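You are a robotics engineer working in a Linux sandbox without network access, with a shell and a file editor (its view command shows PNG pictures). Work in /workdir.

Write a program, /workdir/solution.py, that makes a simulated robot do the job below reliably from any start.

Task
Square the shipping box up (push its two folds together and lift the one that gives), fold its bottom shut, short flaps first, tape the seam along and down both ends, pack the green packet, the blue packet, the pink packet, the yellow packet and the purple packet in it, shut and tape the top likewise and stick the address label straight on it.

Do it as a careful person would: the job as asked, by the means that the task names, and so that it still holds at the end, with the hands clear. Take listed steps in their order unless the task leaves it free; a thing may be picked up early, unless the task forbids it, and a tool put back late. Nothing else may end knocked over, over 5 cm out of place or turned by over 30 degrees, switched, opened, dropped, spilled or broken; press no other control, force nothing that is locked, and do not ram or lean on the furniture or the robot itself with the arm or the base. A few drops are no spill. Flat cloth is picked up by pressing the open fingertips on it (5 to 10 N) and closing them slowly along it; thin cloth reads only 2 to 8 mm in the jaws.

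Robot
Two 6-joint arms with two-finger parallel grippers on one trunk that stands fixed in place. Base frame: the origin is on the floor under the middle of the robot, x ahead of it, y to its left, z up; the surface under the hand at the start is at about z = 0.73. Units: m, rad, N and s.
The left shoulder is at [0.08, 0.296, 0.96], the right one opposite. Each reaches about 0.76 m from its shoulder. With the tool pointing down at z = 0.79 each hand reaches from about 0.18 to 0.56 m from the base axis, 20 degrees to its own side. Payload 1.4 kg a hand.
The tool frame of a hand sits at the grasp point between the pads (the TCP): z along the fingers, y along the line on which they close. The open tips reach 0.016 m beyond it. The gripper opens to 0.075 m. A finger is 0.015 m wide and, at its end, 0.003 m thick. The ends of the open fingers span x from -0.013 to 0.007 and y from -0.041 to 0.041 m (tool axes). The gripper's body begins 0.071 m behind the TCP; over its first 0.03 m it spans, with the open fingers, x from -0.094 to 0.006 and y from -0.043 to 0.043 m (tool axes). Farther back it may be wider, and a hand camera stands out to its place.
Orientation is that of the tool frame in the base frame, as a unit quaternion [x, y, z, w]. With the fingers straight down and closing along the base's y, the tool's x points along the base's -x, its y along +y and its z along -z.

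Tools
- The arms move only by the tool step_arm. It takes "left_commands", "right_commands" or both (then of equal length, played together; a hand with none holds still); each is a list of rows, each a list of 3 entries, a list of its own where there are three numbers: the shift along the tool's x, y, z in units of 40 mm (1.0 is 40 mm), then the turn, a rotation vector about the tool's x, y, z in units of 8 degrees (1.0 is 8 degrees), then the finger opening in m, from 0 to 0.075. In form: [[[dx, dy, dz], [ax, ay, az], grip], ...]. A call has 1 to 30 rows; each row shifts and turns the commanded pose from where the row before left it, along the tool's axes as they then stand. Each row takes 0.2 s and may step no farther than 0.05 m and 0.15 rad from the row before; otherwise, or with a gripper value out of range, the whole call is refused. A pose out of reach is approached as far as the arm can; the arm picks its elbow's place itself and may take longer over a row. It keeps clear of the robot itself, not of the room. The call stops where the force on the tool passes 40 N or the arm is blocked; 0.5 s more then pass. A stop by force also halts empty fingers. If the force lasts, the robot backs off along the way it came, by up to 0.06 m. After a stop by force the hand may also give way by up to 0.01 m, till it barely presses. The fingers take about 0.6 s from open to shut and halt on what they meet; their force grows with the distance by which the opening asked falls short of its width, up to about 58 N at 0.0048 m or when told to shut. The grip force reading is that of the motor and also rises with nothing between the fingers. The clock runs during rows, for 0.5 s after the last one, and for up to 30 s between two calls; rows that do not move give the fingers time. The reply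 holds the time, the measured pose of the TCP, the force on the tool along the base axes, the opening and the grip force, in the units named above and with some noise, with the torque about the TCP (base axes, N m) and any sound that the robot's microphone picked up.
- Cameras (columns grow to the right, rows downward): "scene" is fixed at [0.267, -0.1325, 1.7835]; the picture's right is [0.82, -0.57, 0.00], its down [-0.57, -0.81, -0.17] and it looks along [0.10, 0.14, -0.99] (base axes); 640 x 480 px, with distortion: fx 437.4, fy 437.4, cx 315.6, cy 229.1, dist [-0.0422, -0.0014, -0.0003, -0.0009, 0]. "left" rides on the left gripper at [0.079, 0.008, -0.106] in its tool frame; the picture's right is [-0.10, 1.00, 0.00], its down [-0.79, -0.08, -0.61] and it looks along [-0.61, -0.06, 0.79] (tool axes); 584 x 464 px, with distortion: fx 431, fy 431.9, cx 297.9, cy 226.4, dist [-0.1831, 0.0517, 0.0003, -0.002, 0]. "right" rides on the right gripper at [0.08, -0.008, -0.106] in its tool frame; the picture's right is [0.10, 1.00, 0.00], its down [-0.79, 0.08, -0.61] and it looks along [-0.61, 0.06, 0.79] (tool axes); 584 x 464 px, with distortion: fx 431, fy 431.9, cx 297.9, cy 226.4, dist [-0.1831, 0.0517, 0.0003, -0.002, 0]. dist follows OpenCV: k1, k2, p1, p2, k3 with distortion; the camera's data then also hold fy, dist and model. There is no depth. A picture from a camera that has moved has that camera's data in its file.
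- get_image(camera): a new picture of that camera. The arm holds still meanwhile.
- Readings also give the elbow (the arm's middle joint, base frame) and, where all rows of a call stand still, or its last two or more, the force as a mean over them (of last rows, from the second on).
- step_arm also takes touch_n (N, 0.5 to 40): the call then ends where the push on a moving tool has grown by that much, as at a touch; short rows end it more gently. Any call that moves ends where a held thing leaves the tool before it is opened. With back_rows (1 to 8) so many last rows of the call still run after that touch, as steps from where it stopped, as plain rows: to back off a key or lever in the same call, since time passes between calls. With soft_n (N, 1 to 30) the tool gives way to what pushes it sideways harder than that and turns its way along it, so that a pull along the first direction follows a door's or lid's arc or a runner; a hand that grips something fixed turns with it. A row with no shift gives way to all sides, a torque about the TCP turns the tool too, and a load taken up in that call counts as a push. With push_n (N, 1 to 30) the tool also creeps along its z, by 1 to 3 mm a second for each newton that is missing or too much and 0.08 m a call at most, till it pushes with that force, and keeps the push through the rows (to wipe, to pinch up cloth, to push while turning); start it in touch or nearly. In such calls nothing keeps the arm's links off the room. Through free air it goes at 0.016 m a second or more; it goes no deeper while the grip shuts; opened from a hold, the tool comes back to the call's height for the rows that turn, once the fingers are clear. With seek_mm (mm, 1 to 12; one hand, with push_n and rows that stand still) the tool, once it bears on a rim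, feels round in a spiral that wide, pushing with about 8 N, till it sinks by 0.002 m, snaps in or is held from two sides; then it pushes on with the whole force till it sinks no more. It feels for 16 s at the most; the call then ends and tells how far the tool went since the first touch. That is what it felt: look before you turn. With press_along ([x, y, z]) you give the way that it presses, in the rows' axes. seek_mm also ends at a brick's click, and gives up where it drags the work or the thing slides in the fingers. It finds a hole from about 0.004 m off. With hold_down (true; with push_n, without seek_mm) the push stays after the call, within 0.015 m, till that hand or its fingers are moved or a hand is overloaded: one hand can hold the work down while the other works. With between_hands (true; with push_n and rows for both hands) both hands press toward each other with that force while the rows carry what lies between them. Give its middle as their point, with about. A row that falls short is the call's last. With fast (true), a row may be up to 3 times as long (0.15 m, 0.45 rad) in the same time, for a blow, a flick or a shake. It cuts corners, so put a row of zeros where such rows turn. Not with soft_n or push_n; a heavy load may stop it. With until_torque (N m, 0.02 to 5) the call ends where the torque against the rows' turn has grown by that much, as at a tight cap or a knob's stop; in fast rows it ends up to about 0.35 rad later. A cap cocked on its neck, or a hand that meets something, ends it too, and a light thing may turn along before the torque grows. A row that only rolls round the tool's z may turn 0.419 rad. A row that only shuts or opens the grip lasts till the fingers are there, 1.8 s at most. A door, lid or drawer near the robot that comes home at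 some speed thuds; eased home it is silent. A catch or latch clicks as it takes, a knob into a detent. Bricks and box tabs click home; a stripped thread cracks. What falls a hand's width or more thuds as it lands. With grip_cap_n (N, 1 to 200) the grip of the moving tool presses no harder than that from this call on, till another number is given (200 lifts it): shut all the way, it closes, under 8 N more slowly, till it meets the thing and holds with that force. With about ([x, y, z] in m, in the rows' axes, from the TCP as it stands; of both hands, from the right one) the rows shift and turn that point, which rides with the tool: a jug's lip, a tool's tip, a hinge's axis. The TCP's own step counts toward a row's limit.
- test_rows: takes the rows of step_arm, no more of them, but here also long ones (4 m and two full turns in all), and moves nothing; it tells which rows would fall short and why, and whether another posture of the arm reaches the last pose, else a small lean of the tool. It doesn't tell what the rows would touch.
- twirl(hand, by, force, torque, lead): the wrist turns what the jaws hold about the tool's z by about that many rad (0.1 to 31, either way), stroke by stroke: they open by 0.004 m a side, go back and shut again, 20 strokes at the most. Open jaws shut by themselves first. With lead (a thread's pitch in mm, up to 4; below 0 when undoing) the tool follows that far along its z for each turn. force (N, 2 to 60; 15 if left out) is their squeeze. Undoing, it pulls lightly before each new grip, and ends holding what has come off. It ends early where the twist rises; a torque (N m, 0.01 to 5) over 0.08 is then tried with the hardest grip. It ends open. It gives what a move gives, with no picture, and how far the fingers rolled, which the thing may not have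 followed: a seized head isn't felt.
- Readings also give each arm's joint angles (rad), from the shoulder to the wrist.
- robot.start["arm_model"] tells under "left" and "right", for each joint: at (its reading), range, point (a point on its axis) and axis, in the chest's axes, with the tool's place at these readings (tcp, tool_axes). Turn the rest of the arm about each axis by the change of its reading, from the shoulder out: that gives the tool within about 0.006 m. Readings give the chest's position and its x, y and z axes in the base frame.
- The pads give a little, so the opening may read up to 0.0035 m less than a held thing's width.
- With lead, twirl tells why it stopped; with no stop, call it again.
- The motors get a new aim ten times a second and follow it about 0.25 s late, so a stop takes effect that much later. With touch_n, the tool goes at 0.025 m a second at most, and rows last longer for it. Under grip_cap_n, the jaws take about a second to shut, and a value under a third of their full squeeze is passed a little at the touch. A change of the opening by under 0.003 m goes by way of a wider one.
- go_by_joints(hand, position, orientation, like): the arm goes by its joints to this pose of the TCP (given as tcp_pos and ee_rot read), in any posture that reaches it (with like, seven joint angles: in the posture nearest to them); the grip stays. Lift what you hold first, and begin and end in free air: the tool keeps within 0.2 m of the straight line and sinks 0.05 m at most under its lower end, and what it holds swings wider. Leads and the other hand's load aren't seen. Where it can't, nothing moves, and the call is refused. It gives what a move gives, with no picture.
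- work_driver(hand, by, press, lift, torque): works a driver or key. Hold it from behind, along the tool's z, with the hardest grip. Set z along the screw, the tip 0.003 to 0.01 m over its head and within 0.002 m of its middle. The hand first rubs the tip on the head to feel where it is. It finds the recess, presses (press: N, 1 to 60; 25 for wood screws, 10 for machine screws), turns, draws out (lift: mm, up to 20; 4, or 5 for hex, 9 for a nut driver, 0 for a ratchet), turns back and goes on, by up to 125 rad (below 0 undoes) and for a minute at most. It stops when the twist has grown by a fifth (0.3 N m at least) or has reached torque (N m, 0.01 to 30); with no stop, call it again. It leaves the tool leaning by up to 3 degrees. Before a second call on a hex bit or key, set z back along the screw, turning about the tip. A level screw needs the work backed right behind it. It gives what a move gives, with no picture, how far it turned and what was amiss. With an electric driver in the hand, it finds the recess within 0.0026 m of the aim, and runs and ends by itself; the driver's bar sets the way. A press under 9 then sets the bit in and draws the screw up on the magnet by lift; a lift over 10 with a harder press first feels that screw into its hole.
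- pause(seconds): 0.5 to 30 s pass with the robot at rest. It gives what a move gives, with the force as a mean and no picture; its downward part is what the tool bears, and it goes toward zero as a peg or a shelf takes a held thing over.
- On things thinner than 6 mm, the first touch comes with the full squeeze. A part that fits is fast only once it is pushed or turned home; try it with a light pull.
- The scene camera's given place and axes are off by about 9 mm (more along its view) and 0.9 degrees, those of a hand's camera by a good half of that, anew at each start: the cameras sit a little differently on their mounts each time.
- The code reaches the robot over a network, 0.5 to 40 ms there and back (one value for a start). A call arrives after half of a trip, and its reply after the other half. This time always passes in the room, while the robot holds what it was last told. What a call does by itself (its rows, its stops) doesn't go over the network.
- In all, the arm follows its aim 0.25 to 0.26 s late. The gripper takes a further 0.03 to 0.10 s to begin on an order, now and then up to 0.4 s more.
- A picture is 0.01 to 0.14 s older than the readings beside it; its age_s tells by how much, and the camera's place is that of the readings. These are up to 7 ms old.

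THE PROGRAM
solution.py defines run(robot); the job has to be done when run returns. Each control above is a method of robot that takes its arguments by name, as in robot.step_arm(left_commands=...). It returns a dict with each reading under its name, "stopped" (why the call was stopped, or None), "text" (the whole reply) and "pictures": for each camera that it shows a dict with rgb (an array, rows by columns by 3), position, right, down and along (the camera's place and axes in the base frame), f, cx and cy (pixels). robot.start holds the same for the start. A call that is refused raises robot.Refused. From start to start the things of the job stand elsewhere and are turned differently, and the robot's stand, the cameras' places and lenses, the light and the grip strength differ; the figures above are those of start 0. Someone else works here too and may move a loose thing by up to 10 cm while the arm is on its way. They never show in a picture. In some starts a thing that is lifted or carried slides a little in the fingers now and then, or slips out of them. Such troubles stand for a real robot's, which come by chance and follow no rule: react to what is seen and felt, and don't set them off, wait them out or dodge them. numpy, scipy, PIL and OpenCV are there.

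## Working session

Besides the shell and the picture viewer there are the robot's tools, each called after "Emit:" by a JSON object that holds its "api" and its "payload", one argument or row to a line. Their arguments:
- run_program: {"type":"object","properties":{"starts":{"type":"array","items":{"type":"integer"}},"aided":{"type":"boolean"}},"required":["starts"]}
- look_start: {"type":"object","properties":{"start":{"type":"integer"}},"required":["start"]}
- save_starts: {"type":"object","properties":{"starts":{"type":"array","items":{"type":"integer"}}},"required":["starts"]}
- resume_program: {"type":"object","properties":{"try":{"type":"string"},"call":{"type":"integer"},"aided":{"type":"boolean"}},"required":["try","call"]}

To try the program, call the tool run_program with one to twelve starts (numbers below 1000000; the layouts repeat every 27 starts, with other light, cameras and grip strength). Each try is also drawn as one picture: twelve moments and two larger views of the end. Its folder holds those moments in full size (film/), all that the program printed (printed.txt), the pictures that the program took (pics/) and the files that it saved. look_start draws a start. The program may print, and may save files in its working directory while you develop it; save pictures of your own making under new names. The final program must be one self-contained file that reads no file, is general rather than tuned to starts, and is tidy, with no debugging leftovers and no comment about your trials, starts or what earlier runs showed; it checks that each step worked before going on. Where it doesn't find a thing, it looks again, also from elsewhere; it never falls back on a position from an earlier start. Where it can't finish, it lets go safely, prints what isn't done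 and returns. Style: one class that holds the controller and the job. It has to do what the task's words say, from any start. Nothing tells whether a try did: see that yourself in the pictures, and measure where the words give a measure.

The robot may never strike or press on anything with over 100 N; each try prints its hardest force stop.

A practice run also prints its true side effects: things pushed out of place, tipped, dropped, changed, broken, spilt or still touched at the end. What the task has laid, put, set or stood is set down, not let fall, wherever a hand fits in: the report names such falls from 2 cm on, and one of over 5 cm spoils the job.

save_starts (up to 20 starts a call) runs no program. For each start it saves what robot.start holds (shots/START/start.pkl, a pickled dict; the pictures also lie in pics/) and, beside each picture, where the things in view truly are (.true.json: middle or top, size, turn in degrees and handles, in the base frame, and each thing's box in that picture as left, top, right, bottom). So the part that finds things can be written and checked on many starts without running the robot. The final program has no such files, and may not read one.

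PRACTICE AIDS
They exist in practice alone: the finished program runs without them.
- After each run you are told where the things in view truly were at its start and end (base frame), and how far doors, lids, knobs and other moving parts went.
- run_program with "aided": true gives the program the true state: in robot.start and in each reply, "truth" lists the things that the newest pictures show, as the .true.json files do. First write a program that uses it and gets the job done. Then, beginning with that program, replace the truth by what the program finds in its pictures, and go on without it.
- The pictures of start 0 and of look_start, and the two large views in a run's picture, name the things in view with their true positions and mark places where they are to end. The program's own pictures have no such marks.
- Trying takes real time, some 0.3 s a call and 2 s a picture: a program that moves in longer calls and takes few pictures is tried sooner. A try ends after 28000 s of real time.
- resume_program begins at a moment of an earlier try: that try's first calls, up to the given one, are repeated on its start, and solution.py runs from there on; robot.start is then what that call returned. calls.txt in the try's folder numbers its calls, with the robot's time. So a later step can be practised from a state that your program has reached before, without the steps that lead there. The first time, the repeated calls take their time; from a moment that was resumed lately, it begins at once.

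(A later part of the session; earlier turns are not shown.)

```bash
cd /workdir && cat src/50_turn* src/55_flaps* src/60_gun*
```

```text
    # ---------------------------------------------------------------- turning the box

    def rolled(self, pair, x, y, bearing):
        """States of the box as it is lifted, rolled a quarter turn away and set down, with its axis on a new bearing."""
        box, axis = self.box, self.box.rot[:, int(pair == LONG)]
        axis = axis * np.sign(axis[1])
        return [self.set_on_table(box._replace(centre=box.centre + ([x, y, 0] - box.centre) * share,
                                               rot=about(Z, (bearing - heading(axis)) * share) @ about(axis, 90 * share) @ box.rot), lift)
                for share, lift in zip(ROLLING, LIFTS)]

    def plan_roll(self, pair, states):
        """Routes that hold the box between two walls as in a lathe: open fingertips drive it and shut ones are a pivot.

        Till flaps keep the box square, the driving fingertips have to lie across the creases.
        """
        scenes, raised = [self.blocks(state) for state in states], 0.015 * (pair == LONG and abs(self.box.rot[2, 2]) < 0.5)
        grips = {hand: [(centre + rot @ [0, raised, CARD / 2 + 0.025 * (k in (0, len(states) - 1))], rot)
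                        for k, (centre, rot, _) in enumerate(self.panels(state)[self.side_for(hand, pair)] for state in states)]
                 for hand in HANDS}

        def drive(hand, spin, *leans):
            return [touch(point, rot @ about(Z, spin) @ about(Y, 180 + np.interp(share, [0, 1], leans)), OPEN)
                    for (point, rot), share in zip(grips[hand], ROLLING)]

        def pivot(hand, spin, across, down):
            return [touch(point, about(Z, heading(-rot[:, 2]) + across) @ about(Y, 90 + down) @ about(Z, spin), 0.0)
                    for point, rot in grips[hand]]

        plans = []
        for driver in HANDS:
            resting = self.choose(OTHER[driver], partial(pivot, OTHER[driver]), [-110, -35, 0], [110, 35, 40], scenes, tries=200)
            for spin, play in ((90, 30), (-90, 30)) if pair == SHORT else ((0, 60), (-110, 60), (110, 60)):
                plans.append({OTHER[driver]: resting, driver: self.choose(
                    driver, partial(drive, driver), [spin - play, -42, -42], [spin + play, 42, 42], scenes, tries=150)})
                if plans[-1][driver].score >= min(resting.score, 0.9):
                    break
            if min(choice.score for choice in plans[-1].values()) > 0.9:
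                break
        return max(plans, key=lambda plan: min(choice.score for choice in plan.values()))

    def roll_box(self, pair, first):
        """Roll the box a quarter turn, to a place near a first choice."""
        _, values, choices = self.find_spot(lambda *values: self.box_room(self.rolled(pair, *values)),
                                            lambda *values: self.plan_roll(pair, self.rolled(pair, *values)),
                                            [0.31, 0.08, first[2] - 15], [0.45, 0.26, first[2] + 15], first)
        self.approach("box", **choices)
        self.box, self.maybe = self.rolled(pair, *values)[-1], [self.box]
        routes = {hand: choice.route for hand, choice in choices.items()}
        pressed = {hand: [way._replace(push=unit(far.place + far.rot[:, 2] * 0.015 - way.place - way.rot[:, 2] * 0.015) * SQUEEZE)
                          for way, far in zip(routes[hand], routes[OTHER[hand]])] for hand in HANDS}
        self.move(0.04, **{hand: [routes[hand][1], pressed[hand][1]] for hand in HANDS})
        self.move(0.08, **{hand: route[2:-1] for hand, route in pressed.items()})
        self.move(0.05, **{hand: route[-2:] for hand, route in routes.items()})
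        self.take_stock()

    def stand_on_top(self):
        """Turn the squared box till its bottom is up."""
        self.square()
        if self.box.rot[2, 2] > -0.5:
            self.roll_box(SHORT, (0.38, 0.15, 90))
        self.check(self.box.rot[2, 2] < -0.5, "the box hasn't turned")

    def turn_over(self):
        """Turn the box onto an end wall and on till it stands on its bottom."""
        self.take_stock()
        if self.box.rot[2, 2] < -0.5:
            self.roll_box(LONG, (0.39, 0.16, 107))
        if abs(self.box.rot[2, 2]) < 0.5:
            self.roll_box(LONG, (0.38, 0.11, 115))
        self.check(self.box.rot[2, 2] > 0.5, "the box hasn't turned")

    def plan_steer(self, states):
        """The best route for either hand that pinches an upright long flap and slides the box."""
        states = [states[0], *states, states[-1]]
        scenes, plans = [self.blocks(state) for state in states], []

        def route(index, spin, along, lean):
            return [touch(centre + rot @ [along, FLAP / 2 - depth, 0], axes(-rot[:, 1], rot[:, 2] * spin) @ about(Y, lean), 0.04)
                    for (centre, rot, _), depth in zip((self.upper_flap(state, index) for state in states), [-0.025] + [0.02] * 5 + [-0.025])]

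        for hand in HANDS:
            for index in LONG:
                plans += [(hand, self.choose(hand, partial(route, index, spin), [-0.08, -60], [0.08, 60], scenes, tries=40)) for spin in (1, -1)]
        return dict([max(plans, key=lambda plan: plan[1].score)])

    def steer(self, states):
        (hand, choice), = self.plan_steer(states).items()
        if choice.score < 0.5:
            states = self.slid(*states[2].centre[:2], np.degrees(turn_of(states[2].rot @ states[0].rot.T)[2]))
            (hand, choice), = self.plan_steer(states).items()
        self.approach("box", **{hand: choice})
        self.box, self.maybe = states[-1], states[:-1:2]
        self.move(0.07, **{hand: choice.route[1]})
        self.fingers(4, **{hand: 0.0})
        self.move(0.1, wait=1, **{hand: [way._replace(opening=0.0) for way in choice.route[2:-1]]})
        self.fingers(3, **{hand: 0.04})
        self.move(0.1, **{hand: choice.route[-1]})
        self.take_stock()

    def bring_box(self, low, high, first, fit, plan):
        """Steer the box to a place and a heading of its seam where it has room and is fit for the work, unless it is so already.

        fit() rates the box's place quickly and plan() finds routes for it. Returns those for the place it ends in.
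        """
        def states(x, y, bearing):
            return self.slid(x, y, bearing - heading(self.seam()[1][:, 0]))

        def room(*values):
            way = states(*values)
            with self.supposing(way[-1]):
                suited = fit()
            return min(self.box_room(way), suited)

        def routes(*values):
            with self.supposing(states(*values)[-1]):
                return plan()

        wanted = 0.6
        for _ in range(4):
            if fit() > wanted or self.flap_angle(LONG) > 20:
                choices = plan()
                if min(choice.score for choice in choices.values()) > wanted or self.flap_angle(LONG) > 20:
                    return choices
            score, first, _ = self.find_spot(room, routes, low, high, first)
            wanted = min(wanted, score - 0.25)
            self.check(score > 0, "there is no room to work on the box")
            self.steer(states(*first))
        raise Setback("the box doesn't get to its place")

    # ---------------------------------------------------------------- flaps

    def fold_tracks(self, pair, onward):
        """States of the box as two facing flaps fold together, and for each hand the point of its flap and the push on it.

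        The pushes cancel. They trail the flaps' turn, so that the flap that stands more upright bears the greater moment.
        """
        angles = np.maximum((0, 0, 14, 30, 48, *onward), self.flap_angle(pair))
        states, reach = [self.with_flaps(pair, angle) for angle in angles], REACH[pair[0]]
        tracks = {hand: [] for hand in HANDS}
        for k, (state, angle) in enumerate(zip(states, angles)):
            for hand in HANDS:
                centre, rot, half = self.upper_flap(state, self.side_for(hand, pair))
                push = rot @ [0, np.interp(angle, [0, 30, 60, 100], [0.1, 0.5, 0.5, 0.0]), -1] * np.interp(angle, *CREASE) * (k > 1)
                tracks[hand].append((centre + rot @ [0, reach - FLAP / 2, 0.003 if k else 0.025], push * 2 * half[0] / reach))
        return states, tracks

    def bend(self, hand, pair):
        """How far a flap is folded, by the place of the fingertips on it."""
        centre, rot, _ = self.upper_flap(self.with_flaps(pair, 0), self.side_for(hand, pair))
        _, up, outward = (self.tips(hand) - centre) @ rot + Y * FLAP / 2
        return np.degrees(np.arctan2(-outward, up))

    def plan_fold(self, hand, pair, states, track, others):
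        """A route on which the shut fingertips follow a track on their flap."""
        outward = self.panels(self.box)[self.side_for(hand, pair)][1][:, 2]
        along = cross(Z, outward)
        angles = np.array([state.flaps[self.upper_end(), pair[0]] for state in states])

        def route(spin, twist, *leans):
            inward, sideways = np.interp(angles, [0, 92, 145], leans[:3]), np.interp(angles, [0, 92, 145], leans[3:])
            return [touch(point, about(outward, sideways[k]) @ about(along, inward[k]) @ axes(-Z, along)
                          @ about(Z, spin + twist * angles[k] / angles[-1]), 0.0, push) for k, (point, push) in enumerate(track)]

        scenes, plans = [self.blocks(state) for state in states], []
        for spin in (165, 90, 150, 0, -90):
            plans.append(self.choose(hand, route, [spin - 45, -40, 40, 10, -15, -45, -45, -30], [spin + 45, 40, 70, 60, 40, 45, 45, 30],
                                     scenes, others, first=[spin, 0, 52, 40, 18, 0, 0, 0], tries=250))
            if plans[-1].score > 0.85:
                break
        return max(plans, key=lambda plan: plan.score)

    def plan_short(self):
        """Routes for both hands; the first keeps to its own side of the box."""
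        states, tracks = self.fold_tracks(SHORT, (72, 92, (92 + OVERFOLD) / 2, OVERFOLD))
        middle, frame = self.seam()
        fence = np.array([(*middle + frame @ [0.016, b, h], 0, 0) for b in np.arange(-0.08, 0.09, 0.02) for h in np.arange(0, 0.2, 0.02)])
        right = self.plan_fold("right", SHORT, states, tracks["right"], [fence] * len(states))
        return dict(right=right, left=self.plan_fold("left", SHORT, states, tracks["left"], [self.body("right", q, 0.0) for q in right.path]))

    def fold_short(self):
        """Fold both short flaps and hold them far down inside till they stay."""
        self.take_stock()
        if self.flap_angle(SHORT) >= 90:
            return
        choices = self.bring_box([0.32, 0.04, 68], [0.41, 0.22, 100], (0.36, 0.11, 82), lambda: 1.0, self.plan_short)
        self.approach("box", **choices)
        routes, hold = {hand: choice.route for hand, choice in choices.items()}, 15 if self.flap_angle(SHORT) else 10
        self.move(0.07, **{hand: route[1:] for hand, route in routes.items()})
        bends = [self.bend(hand, SHORT) for hand in HANDS]
        bent = min(bends) > OVERFOLD - 14
        if bent:
            self.state = self.robot.pause(seconds=hold)
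        self.box = self.with_flaps(SHORT, 90)._replace(skew=90) if bent else self.with_flaps(SHORT, 0.5 * min(bends))
        self.move(0.1, **{hand: [way._replace(push=np.zeros(3)) for way in route[-2:3:-1] + route[:1] * (hold > 10)]
                          for hand, route in routes.items()})
        self.check(bent, "the short flaps don't go down")

    def astride(self, point, slant, pitch, push=np.zeros(3), opening=0.0, tilt=0.0):
        """The right hand with its right fingertip on a point and the other, raised by a tilt, toward the far side of the seam."""
        tool = self.seam()[1] @ about(Z, slant) @ about(X, tilt) @ about(Y, 90 + pitch)
        return touch(point + tool[:, 1] * opening / 2, tool, opening, np.r_[push, cross(tool @ [0, -opening / 2, 0.015], push)])

    def plan_long(self):
        """Routes for both hands; the right one ends with its fingers spread on both flaps, clear of the tape's start.

        Fingertips stick on card, so the hand tilts to lift the one that travels as the fingers spread.
        """
        states, tracks = self.fold_tracks(LONG, (68, 90, 90, 90, 90))
        along = self.seam()[1][:, 0]
        shares = [state.flaps[self.upper_end(), LONG[0]] / 90 for state in states]
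        openings, tilts = [0.0] * (len(states) - 2) + [SPREAD] * 2, [0] * (len(states) - 3) + [10, 10, 0]

        def route(shift, slant, pitch, first_slant, first_pitch):
            return [self.astride(point + along * shift, np.interp(share, [0, 1], [first_slant, slant]),
                                 np.interp(share, [0, 1], [first_pitch, pitch]), push * (1 + 0.015 * tilt), opening, tilt)
                    for (point, push), share, opening, tilt in zip(tracks["right"], shares, openings, tilts)]

        right = self.choose("right", route, [0.0, 42, 42, 55, 10], [0.08, 54, 75, 90, 25], [self.blocks(state) for state in states],
                            [None] * (len(states) - 1) + [self.gun_sweep(slice(5))], first=[0.05, 50, 62, 65, 18], tries=400,
                            cost=np.array([1, 0.003, 0.008, 0, 0]))
        left = self.plan_fold("left", LONG, states, [(point + along * right.values[0], push) for point, push in tracks["left"]],
                              [self.body("right", q, opening) for q, opening in zip(right.path, openings)])
        return dict(right=right, left=left)

    def fold_long(self, choices):
        """Fold both long flaps and leave the right hand holding them. They catch on short flaps that have sprung back."""
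        self.approach("box", **choices)
        left, right = choices["left"].route, choices["right"].route
        self.move(0.06, left=left[1:5], right=right[1:5])
        if min(self.bend(hand, LONG) for hand in HANDS) < 25:
            self.move(0.08, left=left[1::-1], right=right[1::-1])
            self.box = self.with_flaps(SHORT, 65)
            raise Setback("the long flaps catch on the short ones")
        self.box, self.springy = self.with_flaps(LONG, 90), self.flap_angle(LONG) < 90
        self.move(0.06, left=left[5:7], right=right[5:7])
        self.check(min(self.bend(hand, LONG) for hand in HANDS) > 75, "the long flaps don't shut")
        self.move(0.06, right=[Way(*(a + (b - a) * share for a, b in zip(*right[7:9]))) for share in np.minimum(np.arange(8) / 5, 1)]
                  + [self.bear_down("right", right[-1], 13.5)])
        off = left[-1]._replace(push=np.zeros(3))
        self.move(0.06, left=[off, off._replace(place=off.place - off.rot[:, 2] * 0.02 + Z * 0.01)])

    # ---------------------------------------------------------------- the tape gun

    @staticmethod
    def gun_grasp(lean, backward):
        """The TCP and the tool's axes in the gun's frame."""
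        return touch(HANDLE, leaning(lean, 0, 180 * backward))[:2]

    def hold_gun(self, place, tool):
        """Note that the left hand holds the gun, with its TCP and its axes so in the gun's frame."""
        ring = np.array([(np.cos(a), np.sin(a), 0) for a in np.arange(0, 6.28, 0.524)])
        outline = np.vstack([ROLL + ring * ROLL_RADIUS, [(0.1, -0.05, 0), (0.127, -0.026, 0), (-0.02, -0.035, 0)]])
        points = np.vstack([outline + Z * GUN_HEIGHT, outline - Z * GUN_HEIGHT])
        want = np.minimum(BERTH, 0.06 * np.linalg.norm((points - ROLLER)[:, :2], axis=1))
        balls = np.vstack([np.c_[points, 0 * want, want], [(*ROLLER + Z * z, ROLLER_RADIUS, 0) for z in (-0.018, 0.018)],
                           [(u, -0.0175, 0, 0.016, 0.01) for u in (-0.14, -0.11, -0.08)]])
        balls[:, :3] = (balls[:, :3] - place) @ tool
        self.gun_hold, self.holding["left"], self.cargo["left"] = (place, tool), "gun", balls
        self.load["left"] = (GUN_MASS, (GUN_BALANCE - place) @ tool)

    def gun_way(self, place, rot, point=np.zeros(3), push=np.zeros(3)):
        """The waypoint that brings a point of the held gun to a place, pushing there."""
        arm = rot @ (point - self.gun_hold[0])
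        return Way(place - arm, rot @ self.gun_hold[1], 0.0, np.r_[push, cross(arm, push)])

    def gun_pose(self):
        place, tool = self.pose("left")
        rot = tool @ self.gun_hold[1].T
        return place - rot @ self.gun_hold[0], rot

    def plan_grasps(self, *grasps, floor=-np.inf):
        """The route through grasps of the gun, each from above; they are given as its pose, a lean and whether it is backward."""
        route = [Way(centre + rot @ place + Z * height, rot @ tool, 0.05)
                 for (centre, rot), *grasp in grasps for place, tool in [self.gun_grasp(*grasp)] for height in (0.07, 0.0)]
        return self.rate("left", route, [self.blocks(but=["gun"])] * len(route), None, floor)

    def take_gun(self, choice):
        """Grasp the gun by its handle and lift it."""
        self.approach("gun", left=choice)
        centre, rot = self.things["gun"]
        self.move(0.08, left=choice.route[1])
        self.fingers(5, left=0.0)
        self.check(0.015 < self.state["left_finger_gap"] < 0.028, "the fingers have missed the gun's handle")
        place, tool = self.pose("left")
        place, tool = rot.T @ (place - centre), rot.T @ tool
        self.hold_gun(np.array([place[0], HANDLE[1], place[2]]), axes(tool[:, 2] * [1, 0, 1], Y * tool[1, 1]))
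        self.move(0.05, left=self.gun_way(centre + Z * 0.06, rot))

    def lay_gun(self, centre, rot):
        self.travel("left", self.posture("left", *self.gun_way(centre + Z * 0.07, rot)[:2]), speed=0.15)
        self.move(0.06, left=self.gun_way(centre + Z * 0.016, rot))
        self.move(0.02, left=self.gun_way(centre - Z * 0.002, rot))
        centre, rot = self.gun_pose()
        self.things["gun"] = np.r_[centre[:2], HEIGHTS["gun"]], about(Z, heading(rot[:, 0]))
        self.let_go("left")
        self.fingers(2, left=0.0)
        self.fingers(4, left=0.05)
        place, tool = self.target("left")
        self.move(0.08, left=Way(place + Z * 0.07, tool))

    def gun_reach(self, pose):
        """How well the hand can grasp the gun if it lies so."""
        return max(self.plan_grasps((pose, lean, backward))[0] for backward, leans in LEANS.items() for lean in np.linspace(*leans, 4))

    def ready_grasp(self):
        return Choice(*self.plan_grasps((self.things["gun"], BACKWARD_LEAN, True)), None)

    def stow_gun(self, left_of):
        """See that the gun lies to the left of a line and, if that can be, so that the hand can take it backward for taping."""
        def outline(pose):
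            return self.edge_points(placed(SOLIDS["gun"], *pose), 0.025)[0]

        def pose(x, y, yaw):
            centre, rot = np.array([x, 0.0, HEIGHTS["gun"]]), about(Z, yaw)
            return centre + Y * (left_of + y - outline((centre, rot))[:, 1].min()), rot

        def judge(ready, backward, floor, lean, *values):
            there = pose(*values)
            room = min(self.clearance(placed(SOLIDS["gun"], *there), ["gun"]), (outline(there)[:, 0].min() - self.edge) / BERTH)
            score, route, path = self.plan_grasps((self.things["gun"], lean, backward), (there, lean, backward),
                                                  *[(there, BACKWARD_LEAN, True)] * ready, floor=np.inf if room < floor else floor)
            return min(score, room), route, path

        if "gun" in self.lost:
            self.take_stock("gun")
        if self.gun_reach(self.things["gun"]) < 0.4:
            self.drag("gun", self.gun_reach)
        clear = outline(self.things["gun"])[:, 1].min() > left_of - 0.025
        if clear and self.ready_grasp().score > 0.5:
            return
        for ready, backward in ((True, False), (True, True), (False, False), (False, True))[:2 if clear else 4]:
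            least, most = LEANS[backward]
            choice = self.best_of(partial(judge, ready, backward), [least, 0.33, 0, -100], [most, 0.58, 0.08, 30], [20, 0.48, 0, -30], 400)
            if choice.score > 0.35:
                self.take_gun(choice)
                self.lay_gun(*pose(*choice.values[1:]))
                return
        self.check(clear, "there is no place for the gun")

    def return_gun(self):
        """Put the gun back where it lay."""
        def judge(backward, floor, lean):
            return self.plan_grasps((self.things["gun"], lean, backward), (self.gun_home, lean, backward), floor=floor)

        for _ in range(4):
            self.take_stock("gun")
            (centre, rot), (home, home_rot) = self.things["gun"], self.gun_home
            if np.linalg.norm(centre - home) < 0.02 and np.linalg.norm(turn_of(rot @ home_rot.T)) < 0.2:
                return
            choice = max((self.best_of(partial(judge, backward), [least], [most], [20], 30) for backward, (least, most) in LEANS.items()),
                         key=lambda choice: choice.score)
            if choice.score > 0.2:
                self.take_gun(choice)
                self.lay_gun(*self.gun_home)
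            else:
                self.stow_gun(self.box.centre[1] + 0.25)
        raise Setback("the gun doesn't get back to its place")
```

```bash
cd /workdir && cat src/65_tape* src/70_pack* src/75_label* src/80_job*
```

```text
    # ---------------------------------------------------------------- taping

    def roller_way(self, along, height, tilt, normal=0.0, force=0.0):
        """The gun, nose down and tilted, with its roller on a point of the box; the surface's normal is turned from upright."""
        middle, frame = self.seam()
        outward = frame @ about(Y, normal) @ Z
        rot = frame @ about(Y, -tilt) @ np.column_stack([-Z, -X, Y])
        return self.gun_way(middle + frame @ [along, 0, height] + outward * ROLLER_RADIUS, rot, ROLLER, -outward * force)

    def tape_route(self):
        """The gun's poses from the near wall over the top to the far wall, the cut and the way back."""
        tail = TAILS[self.upper_end()]
        return [self.roller_way(*place) for place in (
            (-END - 0.014, -tail, 0, -90), (-END, -tail, 0, -90), (-END, 0.014, 0, -90), (-END + 0.03, 0, 0), (-0.06, 0, 0),
            (0, 0, -10), (0.06, 0, -25), (0.085, 0, LAST_TILT), (END + 0.018, 0, LAST_TILT), (END, -tail, LAST_TILT, 90),
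            (END + 0.02, -tail, CUT_TILT, 90), (END + 0.02, 0.015, CUT_TILT, 90))]

    def tape_room(self):
        """How much room the gun and its arm would have to tape the box where it stands."""
        with self.supposing(self.with_flaps([0, 1, 2, 3], 90), True):
            route = self.tape_route()
            return self.rate("left", route, [self.blocks()] * len(route))[0]

    def gun_sweep(self, part):
        """The balls that the left arm and the gun fill on a part of the taping route."""
        with self.supposing(self.box, True):
            return np.vstack([self.body("left", self.inverse("left", *way[:2]), 0.022) for way in self.tape_route()[part]])

    def plan_hold(self):
        """A way for the right hand to hold the box down beside the gun's track."""
        middle, frame = self.seam()

        def route(along, *angles):
            return [self.astride(middle + frame @ [along, -0.062, height], *angles) for height in (0.025, 0.002)]

        return self.choose("right", route, [-0.04, 40, 30], [0.03, 110, 70], [self.blocks(self.with_flaps([0, 1, 2, 3], 90))] * 2,
                           [self.gun_sweep(slice(4, None))] * 2, first=[-0.03, 85, 35])

    def roller(self):
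        """Where the roller's axle is, along the seam, across it and above it."""
        (middle, frame), (centre, rot) = self.seam(), self.gun_pose()
        return (centre + rot @ ROLLER - middle) @ frame

    def roll_tape(self, speed, *places):
        """Roll through places on the box. Returns what was heard: tape rips off the roll, and a strip ends with a snap."""
        self.sounds = []
        self.move(speed, left=[self.roller_way(*place) for place in places])
        return self.sounds

    def tape_seam(self):
        """Roll the tape up the near wall, along the seam and down the far wall, and cut it. The right hand holds the box.

        Under pressure the roller would jump at the box's edges and leave gaps, so it is lifted round them.
        """
        tail, hold = TAILS[self.upper_end()], self.plan_hold()
        self.travel("left", self.posture("left", *self.tape_route()[0][:2]), speed=0.15)
        near = self.roll_tape(0.03, (-END, -tail, 0, -90), (-END, -tail, 0, -90, WALL_PRESS))
        near += self.roll_tape(0.03, (-END, -0.017, 0, -90, WALL_PRESS))
        wall = self.roller()[0] + ROLLER_RADIUS
        top = self.roll_tape(0.05, (wall, -0.017, 0, -90), (wall - 0.002, 0.014, 0, -90), (wall + 0.014, 0.002, 0))
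        top += self.roll_tape(0.04, (wall + 0.014, 0, 0), (wall + 0.014, 0, 0, 0, TOP_PRESS))
        self.check(self.roller()[2] > -0.005, "the roller didn't get onto the box")
        top += self.roll_tape(0.05, (-0.06, 0, 0, 0, TOP_PRESS))
        self.check("rip" in top, "the tape doesn't take")
        self.springy, level = False, self.roller()[2] - ROLLER_RADIUS
        place, tool = self.target("right")
        self.move(0.12, right=[Way(place, tool), Way(place + Z * 0.02, tool), hold.route[0], self.bear_down("right", hold.route[1], 12)])
        top += self.roll_tape(0.05, (0, 0, -10, 0, TOP_PRESS), (0.06, 0, -25, 0, TOP_PRESS), (0.085, 0, LAST_TILT, 0, TOP_PRESS))
        last = END - 0.012 - (self.roller()[0] - 0.085)
        top += self.roll_tape(0.03, (last, 0, LAST_TILT, 0, TOP_PRESS))
        far = self.roll_tape(0.05, (last, level, LAST_TILT), (END + 0.018, level, LAST_TILT), (END + 0.004, level - 0.014, LAST_TILT, 90))
        far += self.roll_tape(0.04, (END, level - 0.014, LAST_TILT, 90), (END, level - 0.014, LAST_TILT, 90, WALL_PRESS))
        self.check(self.roller()[2] < level + 0.005, "the roller didn't get over the far edge")
        far += self.roll_tape(0.03, (END, -tail, LAST_TILT, 90, WALL_PRESS))
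        cut = self.roll_tape(0.04, (END, -tail, CUT_TILT, 90, 2.0))
        self.move(0.08, left=self.tape_route()[-2:])
        self.move(0.12, right=hold.route[::-1])
        self.check("rip" in near and "rip" in far + cut and top.count("rip") >= 6 and "snap" not in top + far, "the tape has a gap")

    def seal(self):
        """Shut the long flaps of the upper end over the short ones and tape them."""
        self.fold_short()
        choices = self.bring_box([0.3, 0.03, 15], [0.47, 0.22, 50], ((0.39, 0.06, 25), (0.433, 0.09, 30))[self.upper_end()],
                                 self.tape_room, lambda: dict(self.plan_long(), hold=self.plan_hold()))
        self.stow_gun(self.box.centre[1] + 0.32)
        self.check(self.ready_grasp().score > 0.2, "the gun doesn't lie ready")
        self.fold_long({hand: choices[hand] for hand in ("right", "left")})
        self.take_gun(self.ready_grasp())
        self.tape_seam()

    # ---------------------------------------------------------------- packing

    def plan_pick(self, name, hand, pose, tries=100):
        """The best grasp across a packet's width, as upright as may be."""
        (centre, rot), (_, width, height) = pose, PACKETS[name]

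        def route(spin, lean, off, side):
            tool = rot @ about(Z, spin + off) @ leaning(lean, side)
            point = centre + Z * (height / 2 - BITE) + tool[:, 2] * [0.008, 0.008, 0]
            return [touch(point + Z * up, tool, width + 0.022) for up in (0.045, 0.0)]

        scenes = [self.blocks(but=[name])] * 2
        return max((self.choose(hand, partial(route, spin), [-35, -18, -12], [52, 18, 12], scenes, first=[0, 0, 0],
                                tries=tries, cost=np.array([0.003, 0.005, 0.01])) for spin in (0, 180)),
                   key=lambda choice: choice.score)

    def plan_place(self, name, hand):
        """A way down into the box that ends with the packet's lowest edge on its slot, or as little above it as the hand allows."""
        (middle, frame), (_, width, height), (*slot, turned) = self.seam(), PACKETS[name], SLOTS[name]

        def route(spin, lean, side, yaw, across, hover, first_lean, first_side, *entry):
            lying = frame @ about(Z, turned + yaw)
            tool, first = (lying @ about(X, s) @ about(Y, -a) @ leaning(0, 0, spin) for a, s in ((lean, side), (first_lean, first_side)))
            edge = -Y * np.sign(side) * width / 2
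            point = edge + about(X, side) @ (Z * (height - BITE) - edge) + X * 0.008 * np.sin(np.radians(lean))
            down, over = self.inside(*np.add(slot, [0, across, hover])) + lying @ point, middle + frame @ [*entry, FLAP + 0.05]
            twist = turn_of(first.T @ tool)
            return [touch(over + (down - over) * share, first @ turn(twist * min(1.0, 1.5 * share)), width + 0.008)
                    for share in (0, 0.25, 0.5, 0.78, 1)]

        most = np.array([45, 28, 8, 0.004, 0.012, 45, 40, 0.06, 0.04])
        return max((self.choose(hand, partial(route, spin), -most * (np.arange(9) != 4), most, first=np.zeros(9), tries=800,
                                cost=np.array([0.001, 0.003, 0.005, 10, 5, 0.0005, 0.0005, 0.3, 0.3])) for spin in (0, 180)),
                   key=lambda choice: choice.score)

    def drag(self, name, worth):
        """Press on a thing, on its roll if it is the gun, and draw it to where its pose is worth most."""
        (centre, rot), scene = self.things[name], self.blocks(but=[name])
        (middle, _, half), press = (SOLIDS[name][1], 9.0) if name == "gun" else (SOLIDS[name][0], 3.5)
        outline = self.edge_points(placed(SOLIDS[name], centre, rot), 0.02)[0] * [1, 1, 0] + Z * (TABLE + 0.02)

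        def free(shift):
            gaps = [self.gaps(outline + shift * share, scene).min() for share in np.linspace(0, 1, 7)]
            return min(gaps) > min(0.012, gaps[0] - 0.001) and centre[0] + shift[0] > self.edge + 0.05

        def route(shift, u, v, spin, yaw, lean, last_lean):
            point, draw = centre + rot @ (middle + [u, v, half[2]]), unit(shift) * 5 * (name == "gun") - Z * press
            return [touch(point + shift * share + Z * up, about(Z, yaw) @ about(Y, 180 - lean - (last_lean - lean) * share) @ about(Z, spin),
                          0.0, push) for share, up, push in ((0, 0.025, 0 * Z), (0, 0.003, 0 * Z), (0, 0.001, -press * Z), (0.5, 0.001, draw),
                                                             (1, 0.001, draw), (1, 0.001, 0 * Z), (1, 0.025, 0 * Z))]

        shifts = [about(Z, yaw) @ X * length for length in (0.04, 0.08, 0.12, 0.17) for yaw in range(0, 360, 20)]
        shifts = [shift for shift in shifts if shift[0] < 0.05 and free(shift)]
        worths = [min(worth((centre + shift, rot)), 1.0) - np.linalg.norm(shift) for shift in shifts]
        plans = []
        for k in np.argsort(worths)[::-1][:12]:
            for hand in HANDS:
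                ahead = heading(centre - ARM_ROOT * [1, SIDE[hand], 1])
                plan = self.choose(hand, partial(route, shifts[k]), [-0.6 * half[0], -0.4 * half[1], -180, ahead - 60, 0, 0],
                                   [0.6 * half[0], 0.4 * half[1], 180, ahead + 60, 65, 65], tries=250, cost=np.array([4, 8, 0, 0, 0, 0]))
                plans.append((min(plan.score, 0.6), worths[k], hand, plan, shifts[k]))
            if max(plan[0] for plan in plans) >= 0.6:
                break
        score, _, hand, plan, shift = max(plans, key=lambda plan: plan[:2], default=(0,) * 5)
        self.check(score > 0.25, "the %s is out of reach" % NAMES[name])
        self.approach(name, **{hand: plan})
        self.move(0.025, **{hand: plan.route[1:3]})
        self.move(0.06, **{hand: plan.route[3:]})
        self.things[name] = (centre + shift, rot)
        self.take_stock(name)

    def grasp(self, name, hand, pick):
        """Grasp a packet and lift it."""
        self.approach(name, **{hand: pick})
        self.move(0.06, **{hand: pick.route[1]})
        self.fingers(3, dict(grip_cap_n=22), **{hand: 0.0})
        self.check(abs(self.state[hand + "_finger_gap"] - PACKETS[name][1]) < 0.008, "the fingers have missed the " + NAMES[name])
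        (centre, rot), (tcp, tool) = self.things[name], self.pose(hand)
        corners = np.array([(u, v, w) for u in (-1, 0, 1) for v in (-1, 1) for w in (-1, 1)]) * PACKETS[name] / 2 @ rot.T + centre
        self.holding[hand], self.way_back = name, pick
        self.cargo[hand] = np.c_[(corners - tcp) @ tool, np.zeros((len(corners), 2))]
        self.move(0.08, **{hand: pick.route[0]._replace(opening=0.0)})

    def set_down(self, hand, place):
        """Set a packet down along a route, and open the fingers. The loosened jaws let it turn flat as it lands."""
        self.travel(hand, place.path[0])
        way_in = [way._replace(opening=0.0) for way in place.route]
        self.move(0.12, **{hand: way_in[:-1]})
        self.move(0.04, 1, dict(grip_cap_n=4), **{hand: way_in[-1]})
        self.let_go(hand)
        self.move(0.1, 2, dict(grip_cap_n=200), **{hand: place.route[-1]})

    def shove(self, hand, tool):
        """Push the first packet against the near wall, where the hand can't set it down, by opening the fingers beside it."""
        for part in ([(0.008, 0.048, None), (-0.03, 0.048, 0.0)], [(-0.03, 0.017, 0.0), (-0.015, 0.017, 0.03), (-0.008, 0.017, OPEN)]):
            self.move(0.06, 1, **{hand: [touch(self.inside(0, across, height), tool, opening) for across, height, opening in part]})

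    def in_box(self, name):
        return np.all(np.abs((self.things[name][0] - self.box.centre) @ self.box.rot)[:2] < (LENGTH / 2, WIDTH / 2))

    def pack_room(self):
        """How well the box stands for packing: across the robot's front, where both hands reach down into it."""
        off = np.abs([self.box.centre[0] - 0.355, self.box.centre[1] - 0.09, heading(self.seam()[1][:, 0]) - 79]) / [0.03, 0.06, 8]
        return 1.5 - 0.5 * off.max()

    def fetch(self, name):
        """Carry a packet from the table into its slot, with whichever hand does it best."""
        places = {hand: self.plan_place(name, hand) for hand in HANDS}
        wanted = np.clip(max(place.score for place in places.values()) - 0.05, 0.05, 0.35)
        places = {hand: place for hand, place in places.items() if place.score > wanted}
        self.check(places, "there is no way into the box for the " + NAMES[name])
        for _ in range(4):
            picks = {hand: self.plan_pick(name, hand, self.things[name]) for hand in places}
            hand = max(picks, key=lambda hand: min(picks[hand].score, places[hand].score + 0.2))
            if picks[hand].score > 0.5:
                break
            self.drag(name, lambda pose: max(self.plan_pick(name, hand, pose, tries=24).score for hand in places))
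        self.travel(OTHER[hand], PARK)
        self.grasp(name, hand, picks[hand])
        self.set_down(hand, places[hand])
        along, across, height, turned = SLOTS[name]
        if name == "green":
            self.shove(hand, places[hand].route[-1].rot)
            across = (WIDTH - PACKETS[name][1]) / 2 - 0.002
        self.things[name] = self.inside(along, across, height + PACKETS[name][2] / 2), self.seam()[1] @ about(Z, turned)
        self.move(0.14, **{hand: places[hand].route[-2::-1]})

    def pack(self, name):
        """See a packet into the box."""
        self.take_stock()
        if not self.packed and not self.in_box(name):
            self.bring_box([0.32, 0.05, 68], [0.4, 0.2, 90], (0.35, 0.09, 80), self.pack_room, self.plan_short)
        if name in self.lost:
            self.take_stock(name)
        if not self.in_box(name):
            self.fetch(name)
        self.take_stock(name)
        self.check(self.in_box(name), "the %s isn't in the box" % NAMES[name])
        centre, rot = self.things.pop(name)
        self.packed[name] = (self.box.rot.T @ (centre - self.box.centre), self.box.rot.T @ rot)

    # ---------------------------------------------------------------- the label

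    @staticmethod
    def nip(point, frame, pitch, opening):
        """The jaws one above the other, pitched down along the frame's x, with the lower fingertip on a point."""
        tool = frame @ about(Y, 90 + pitch) @ about(Z, -90)
        return touch(point + tool[:, 1] * np.sign(tool[2, 1]) * opening / 2, tool, opening)

    def take_label(self):
        """Pinch the end that overhangs the feeder and peel the label off."""
        centre, rot = self.things["label"]

        def route(pitch):
            return [self.nip(centre + rot @ [along - LABEL[0] / 2, 0, height], rot, pitch, opening) for along, height, opening in (
                (-0.025, -0.018, 0.045), (PINCH - 0.002, -0.02, 0.045), (PINCH - 0.001, -0.004, 0.02), (PINCH - 0.001, -0.002, 0.0),
                (PINCH + 0.02, 0.07, 0.0), (PINCH + 0.02, 0.13, 0.0))]

        choice = self.choose("right", route, [38], [72], [self.blocks(but=["label"])] * 6, first=[40], tries=40, cost=0.01)
        self.approach("label", right=choice)
        self.move(0.035, 3, right=choice.route[1:4])
        self.move(0.05, right=choice.route[4:])
        self.travel("right", PARK, speed=0.15)
        self.check(not self.locate("label", [self.look("scene")], self.things["label"], 0.01).sure, "the label is still on its feeder")
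        self.fixed += placed(SOLIDS["label"][:1], *self.things.pop("label"))
        self.holding["right"] = "label"

    def stick_label(self):
        """Lay the label on a long flap, free end first, press it down, let go and pat it all over. Returns its pose."""
        (middle, frame), free = self.seam(), LABEL[0] - PINCH

        def laying(spot, pitch):
            return [self.nip(spot + frame @ (X * (LABEL[0] / 2 - back) - about(Y, angle) @ X * free + Z * up), frame, pitch, opening)
                    for angle, back, up, opening in ((55, 0, 0.04, 0), (55, 0, 0, 0), (40, 0, 0, 0), (25, 0, 0, 0), (8, 0, 0, 0),
                                                     (8, 0, 0, 0.016), (8, 0.035, 0, 0.016), (8, 0.05, 0.05, 0.016))]

        def patting(spot, *angles):
            return [touch(spot + frame @ [along, 0, up], frame @ leaning(*angles), 0.04)
                    for along in (0.03, 0.0, -0.025, -0.045, 0.045) for up in (0.025, 0.001)]

        plans = []
        for side in (1, -1):
            spot = middle + frame @ Y * side * 0.041
            lay = self.choose("right", partial(laying, spot), [36], [52], first=[40], tries=12, cost=0.02)
            pat = self.choose("left", partial(patting, spot), [-30, -45, -15], [30, 10, 15], first=[-10, -10, 0], cost=0.003,
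                              others=[self.body("right", lay.path[5], 0.016)] * 2 + [None] * 8, tries=100)
            plans.append((min(lay.score, pat.score, 0.7) + 0.05 * side, spot, lay, pat))
        _, spot, lay, pat = max(plans, key=lambda plan: plan[0])
        self.approach("box", right=lay)
        self.move(0.04, right=lay.route[1:5])
        self.travel("left", pat.path[0], 0.04)
        for k, (over, on) in enumerate(zip(pat.route[::2], pat.route[1::2])):
            self.move(0.1, left=over)
            self.move(0.04, 1, left=[on, self.bear_down("left", on, 6)])
            if k == 0:
                self.let_go("right")
                self.things["label"] = spot, frame
                self.move(0.05, 3, right=lay.route[5])
                self.move(0.05, right=lay.route[6:])
                self.travel("right", PARK)
            self.move(0.06, left=[on, over])

    def label_box(self):
        """Stick the label on the box's top, and see that it lies there straight."""
        self.take_stock()
        if "label" in self.things and not self.in_box("label"):
            self.take_label()
        if self.holding["right"]:
            self.stick_label()
        self.take_stock("label")
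        self.check(self.in_box("label") and abs(self.things["label"][1][:, 0] @ self.box.rot[:, 1]) < 0.15, "the label isn't straight on the box")

    # ---------------------------------------------------------------- the job

    def recover(self):
        """Take the strain off the arms, draw them back and clear them."""
        for hand, name in self.holding.items():
            if name in self.things and self.state[hand + "_finger_gap"] < 0.01:
                self.lost.add(name)
                self.let_go(hand)
        with suppress(Setback):
            self.send({hand: [(self.joints(hand), 0.0 if self.holding[hand] else max(self.state[hand + "_finger_gap"] + 0.008, 0.02)
                               if self.state[hand + "_finger_gap"] < 0.06 else OPEN, np.zeros(6))] * 5 for hand in HANDS}, grip_cap_n=200)
        for hand in HANDS:
            place, rot = self.target(hand)
            if np.abs(self.goal[hand] - PARK).max() > 0.1:
                with suppress(Setback):
                    self.move(0.08, **{hand: Way(place - rot[:, 2] * 0.025 + Z * 0.02, rot)})
        if self.springy:
            self.box, self.springy = self.with_flaps(LONG, 40), False
        self.clear_hands()

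    def clear_hands(self):
        """Put down what the hands hold, and park them."""
        for hand in sorted(HANDS, key=lambda hand: self.holding[hand] is not None):
            if self.holding[hand] == "gun":
                self.lay_gun(*self.things["gun"])
            elif self.holding[hand] in PACKETS:
                self.set_down(hand, self.way_back)
            self.travel(hand, PARK)

    def attempt(self, title, step):
        """Carry out a step; after a setback, recover and try it again. Returns whether it worked."""
        for count in range(TRIES):
            try:
                if count:
                    self.recover()
                step()
                return True
            except (Setback, self.robot.Refused) as trouble:
                print("%s: %s" % (title, trouble))
        with suppress(Setback):
            self.recover()
        return False

    def work(self):
        steps = [("finding the things", self.get_bearings), ("squaring the box", self.stand_on_top),
                 ("sealing the bottom", self.seal), ("laying the tape gun down", self.clear_hands), ("turning the box over", self.turn_over),
                 *(("packing the " + NAMES[name], partial(self.pack, name)) for name in PACKETS),
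                 ("sealing the top", self.seal), ("laying the tape gun down", self.clear_hands), ("sticking the label", self.label_box)]
        while steps and self.attempt(*steps[0]):
            del steps[0]
        if self.gun_home and not self.attempt("putting the gun back", self.return_gun):
            steps.append(("putting the gun back", None))
        self.attempt("clearing the hands", self.park)
        print("Not done: " + ", ".join(title for title, _ in steps) if steps else "The box is packed, taped and labelled.")


def run(robot):
    BoxPacker(robot).work()
```

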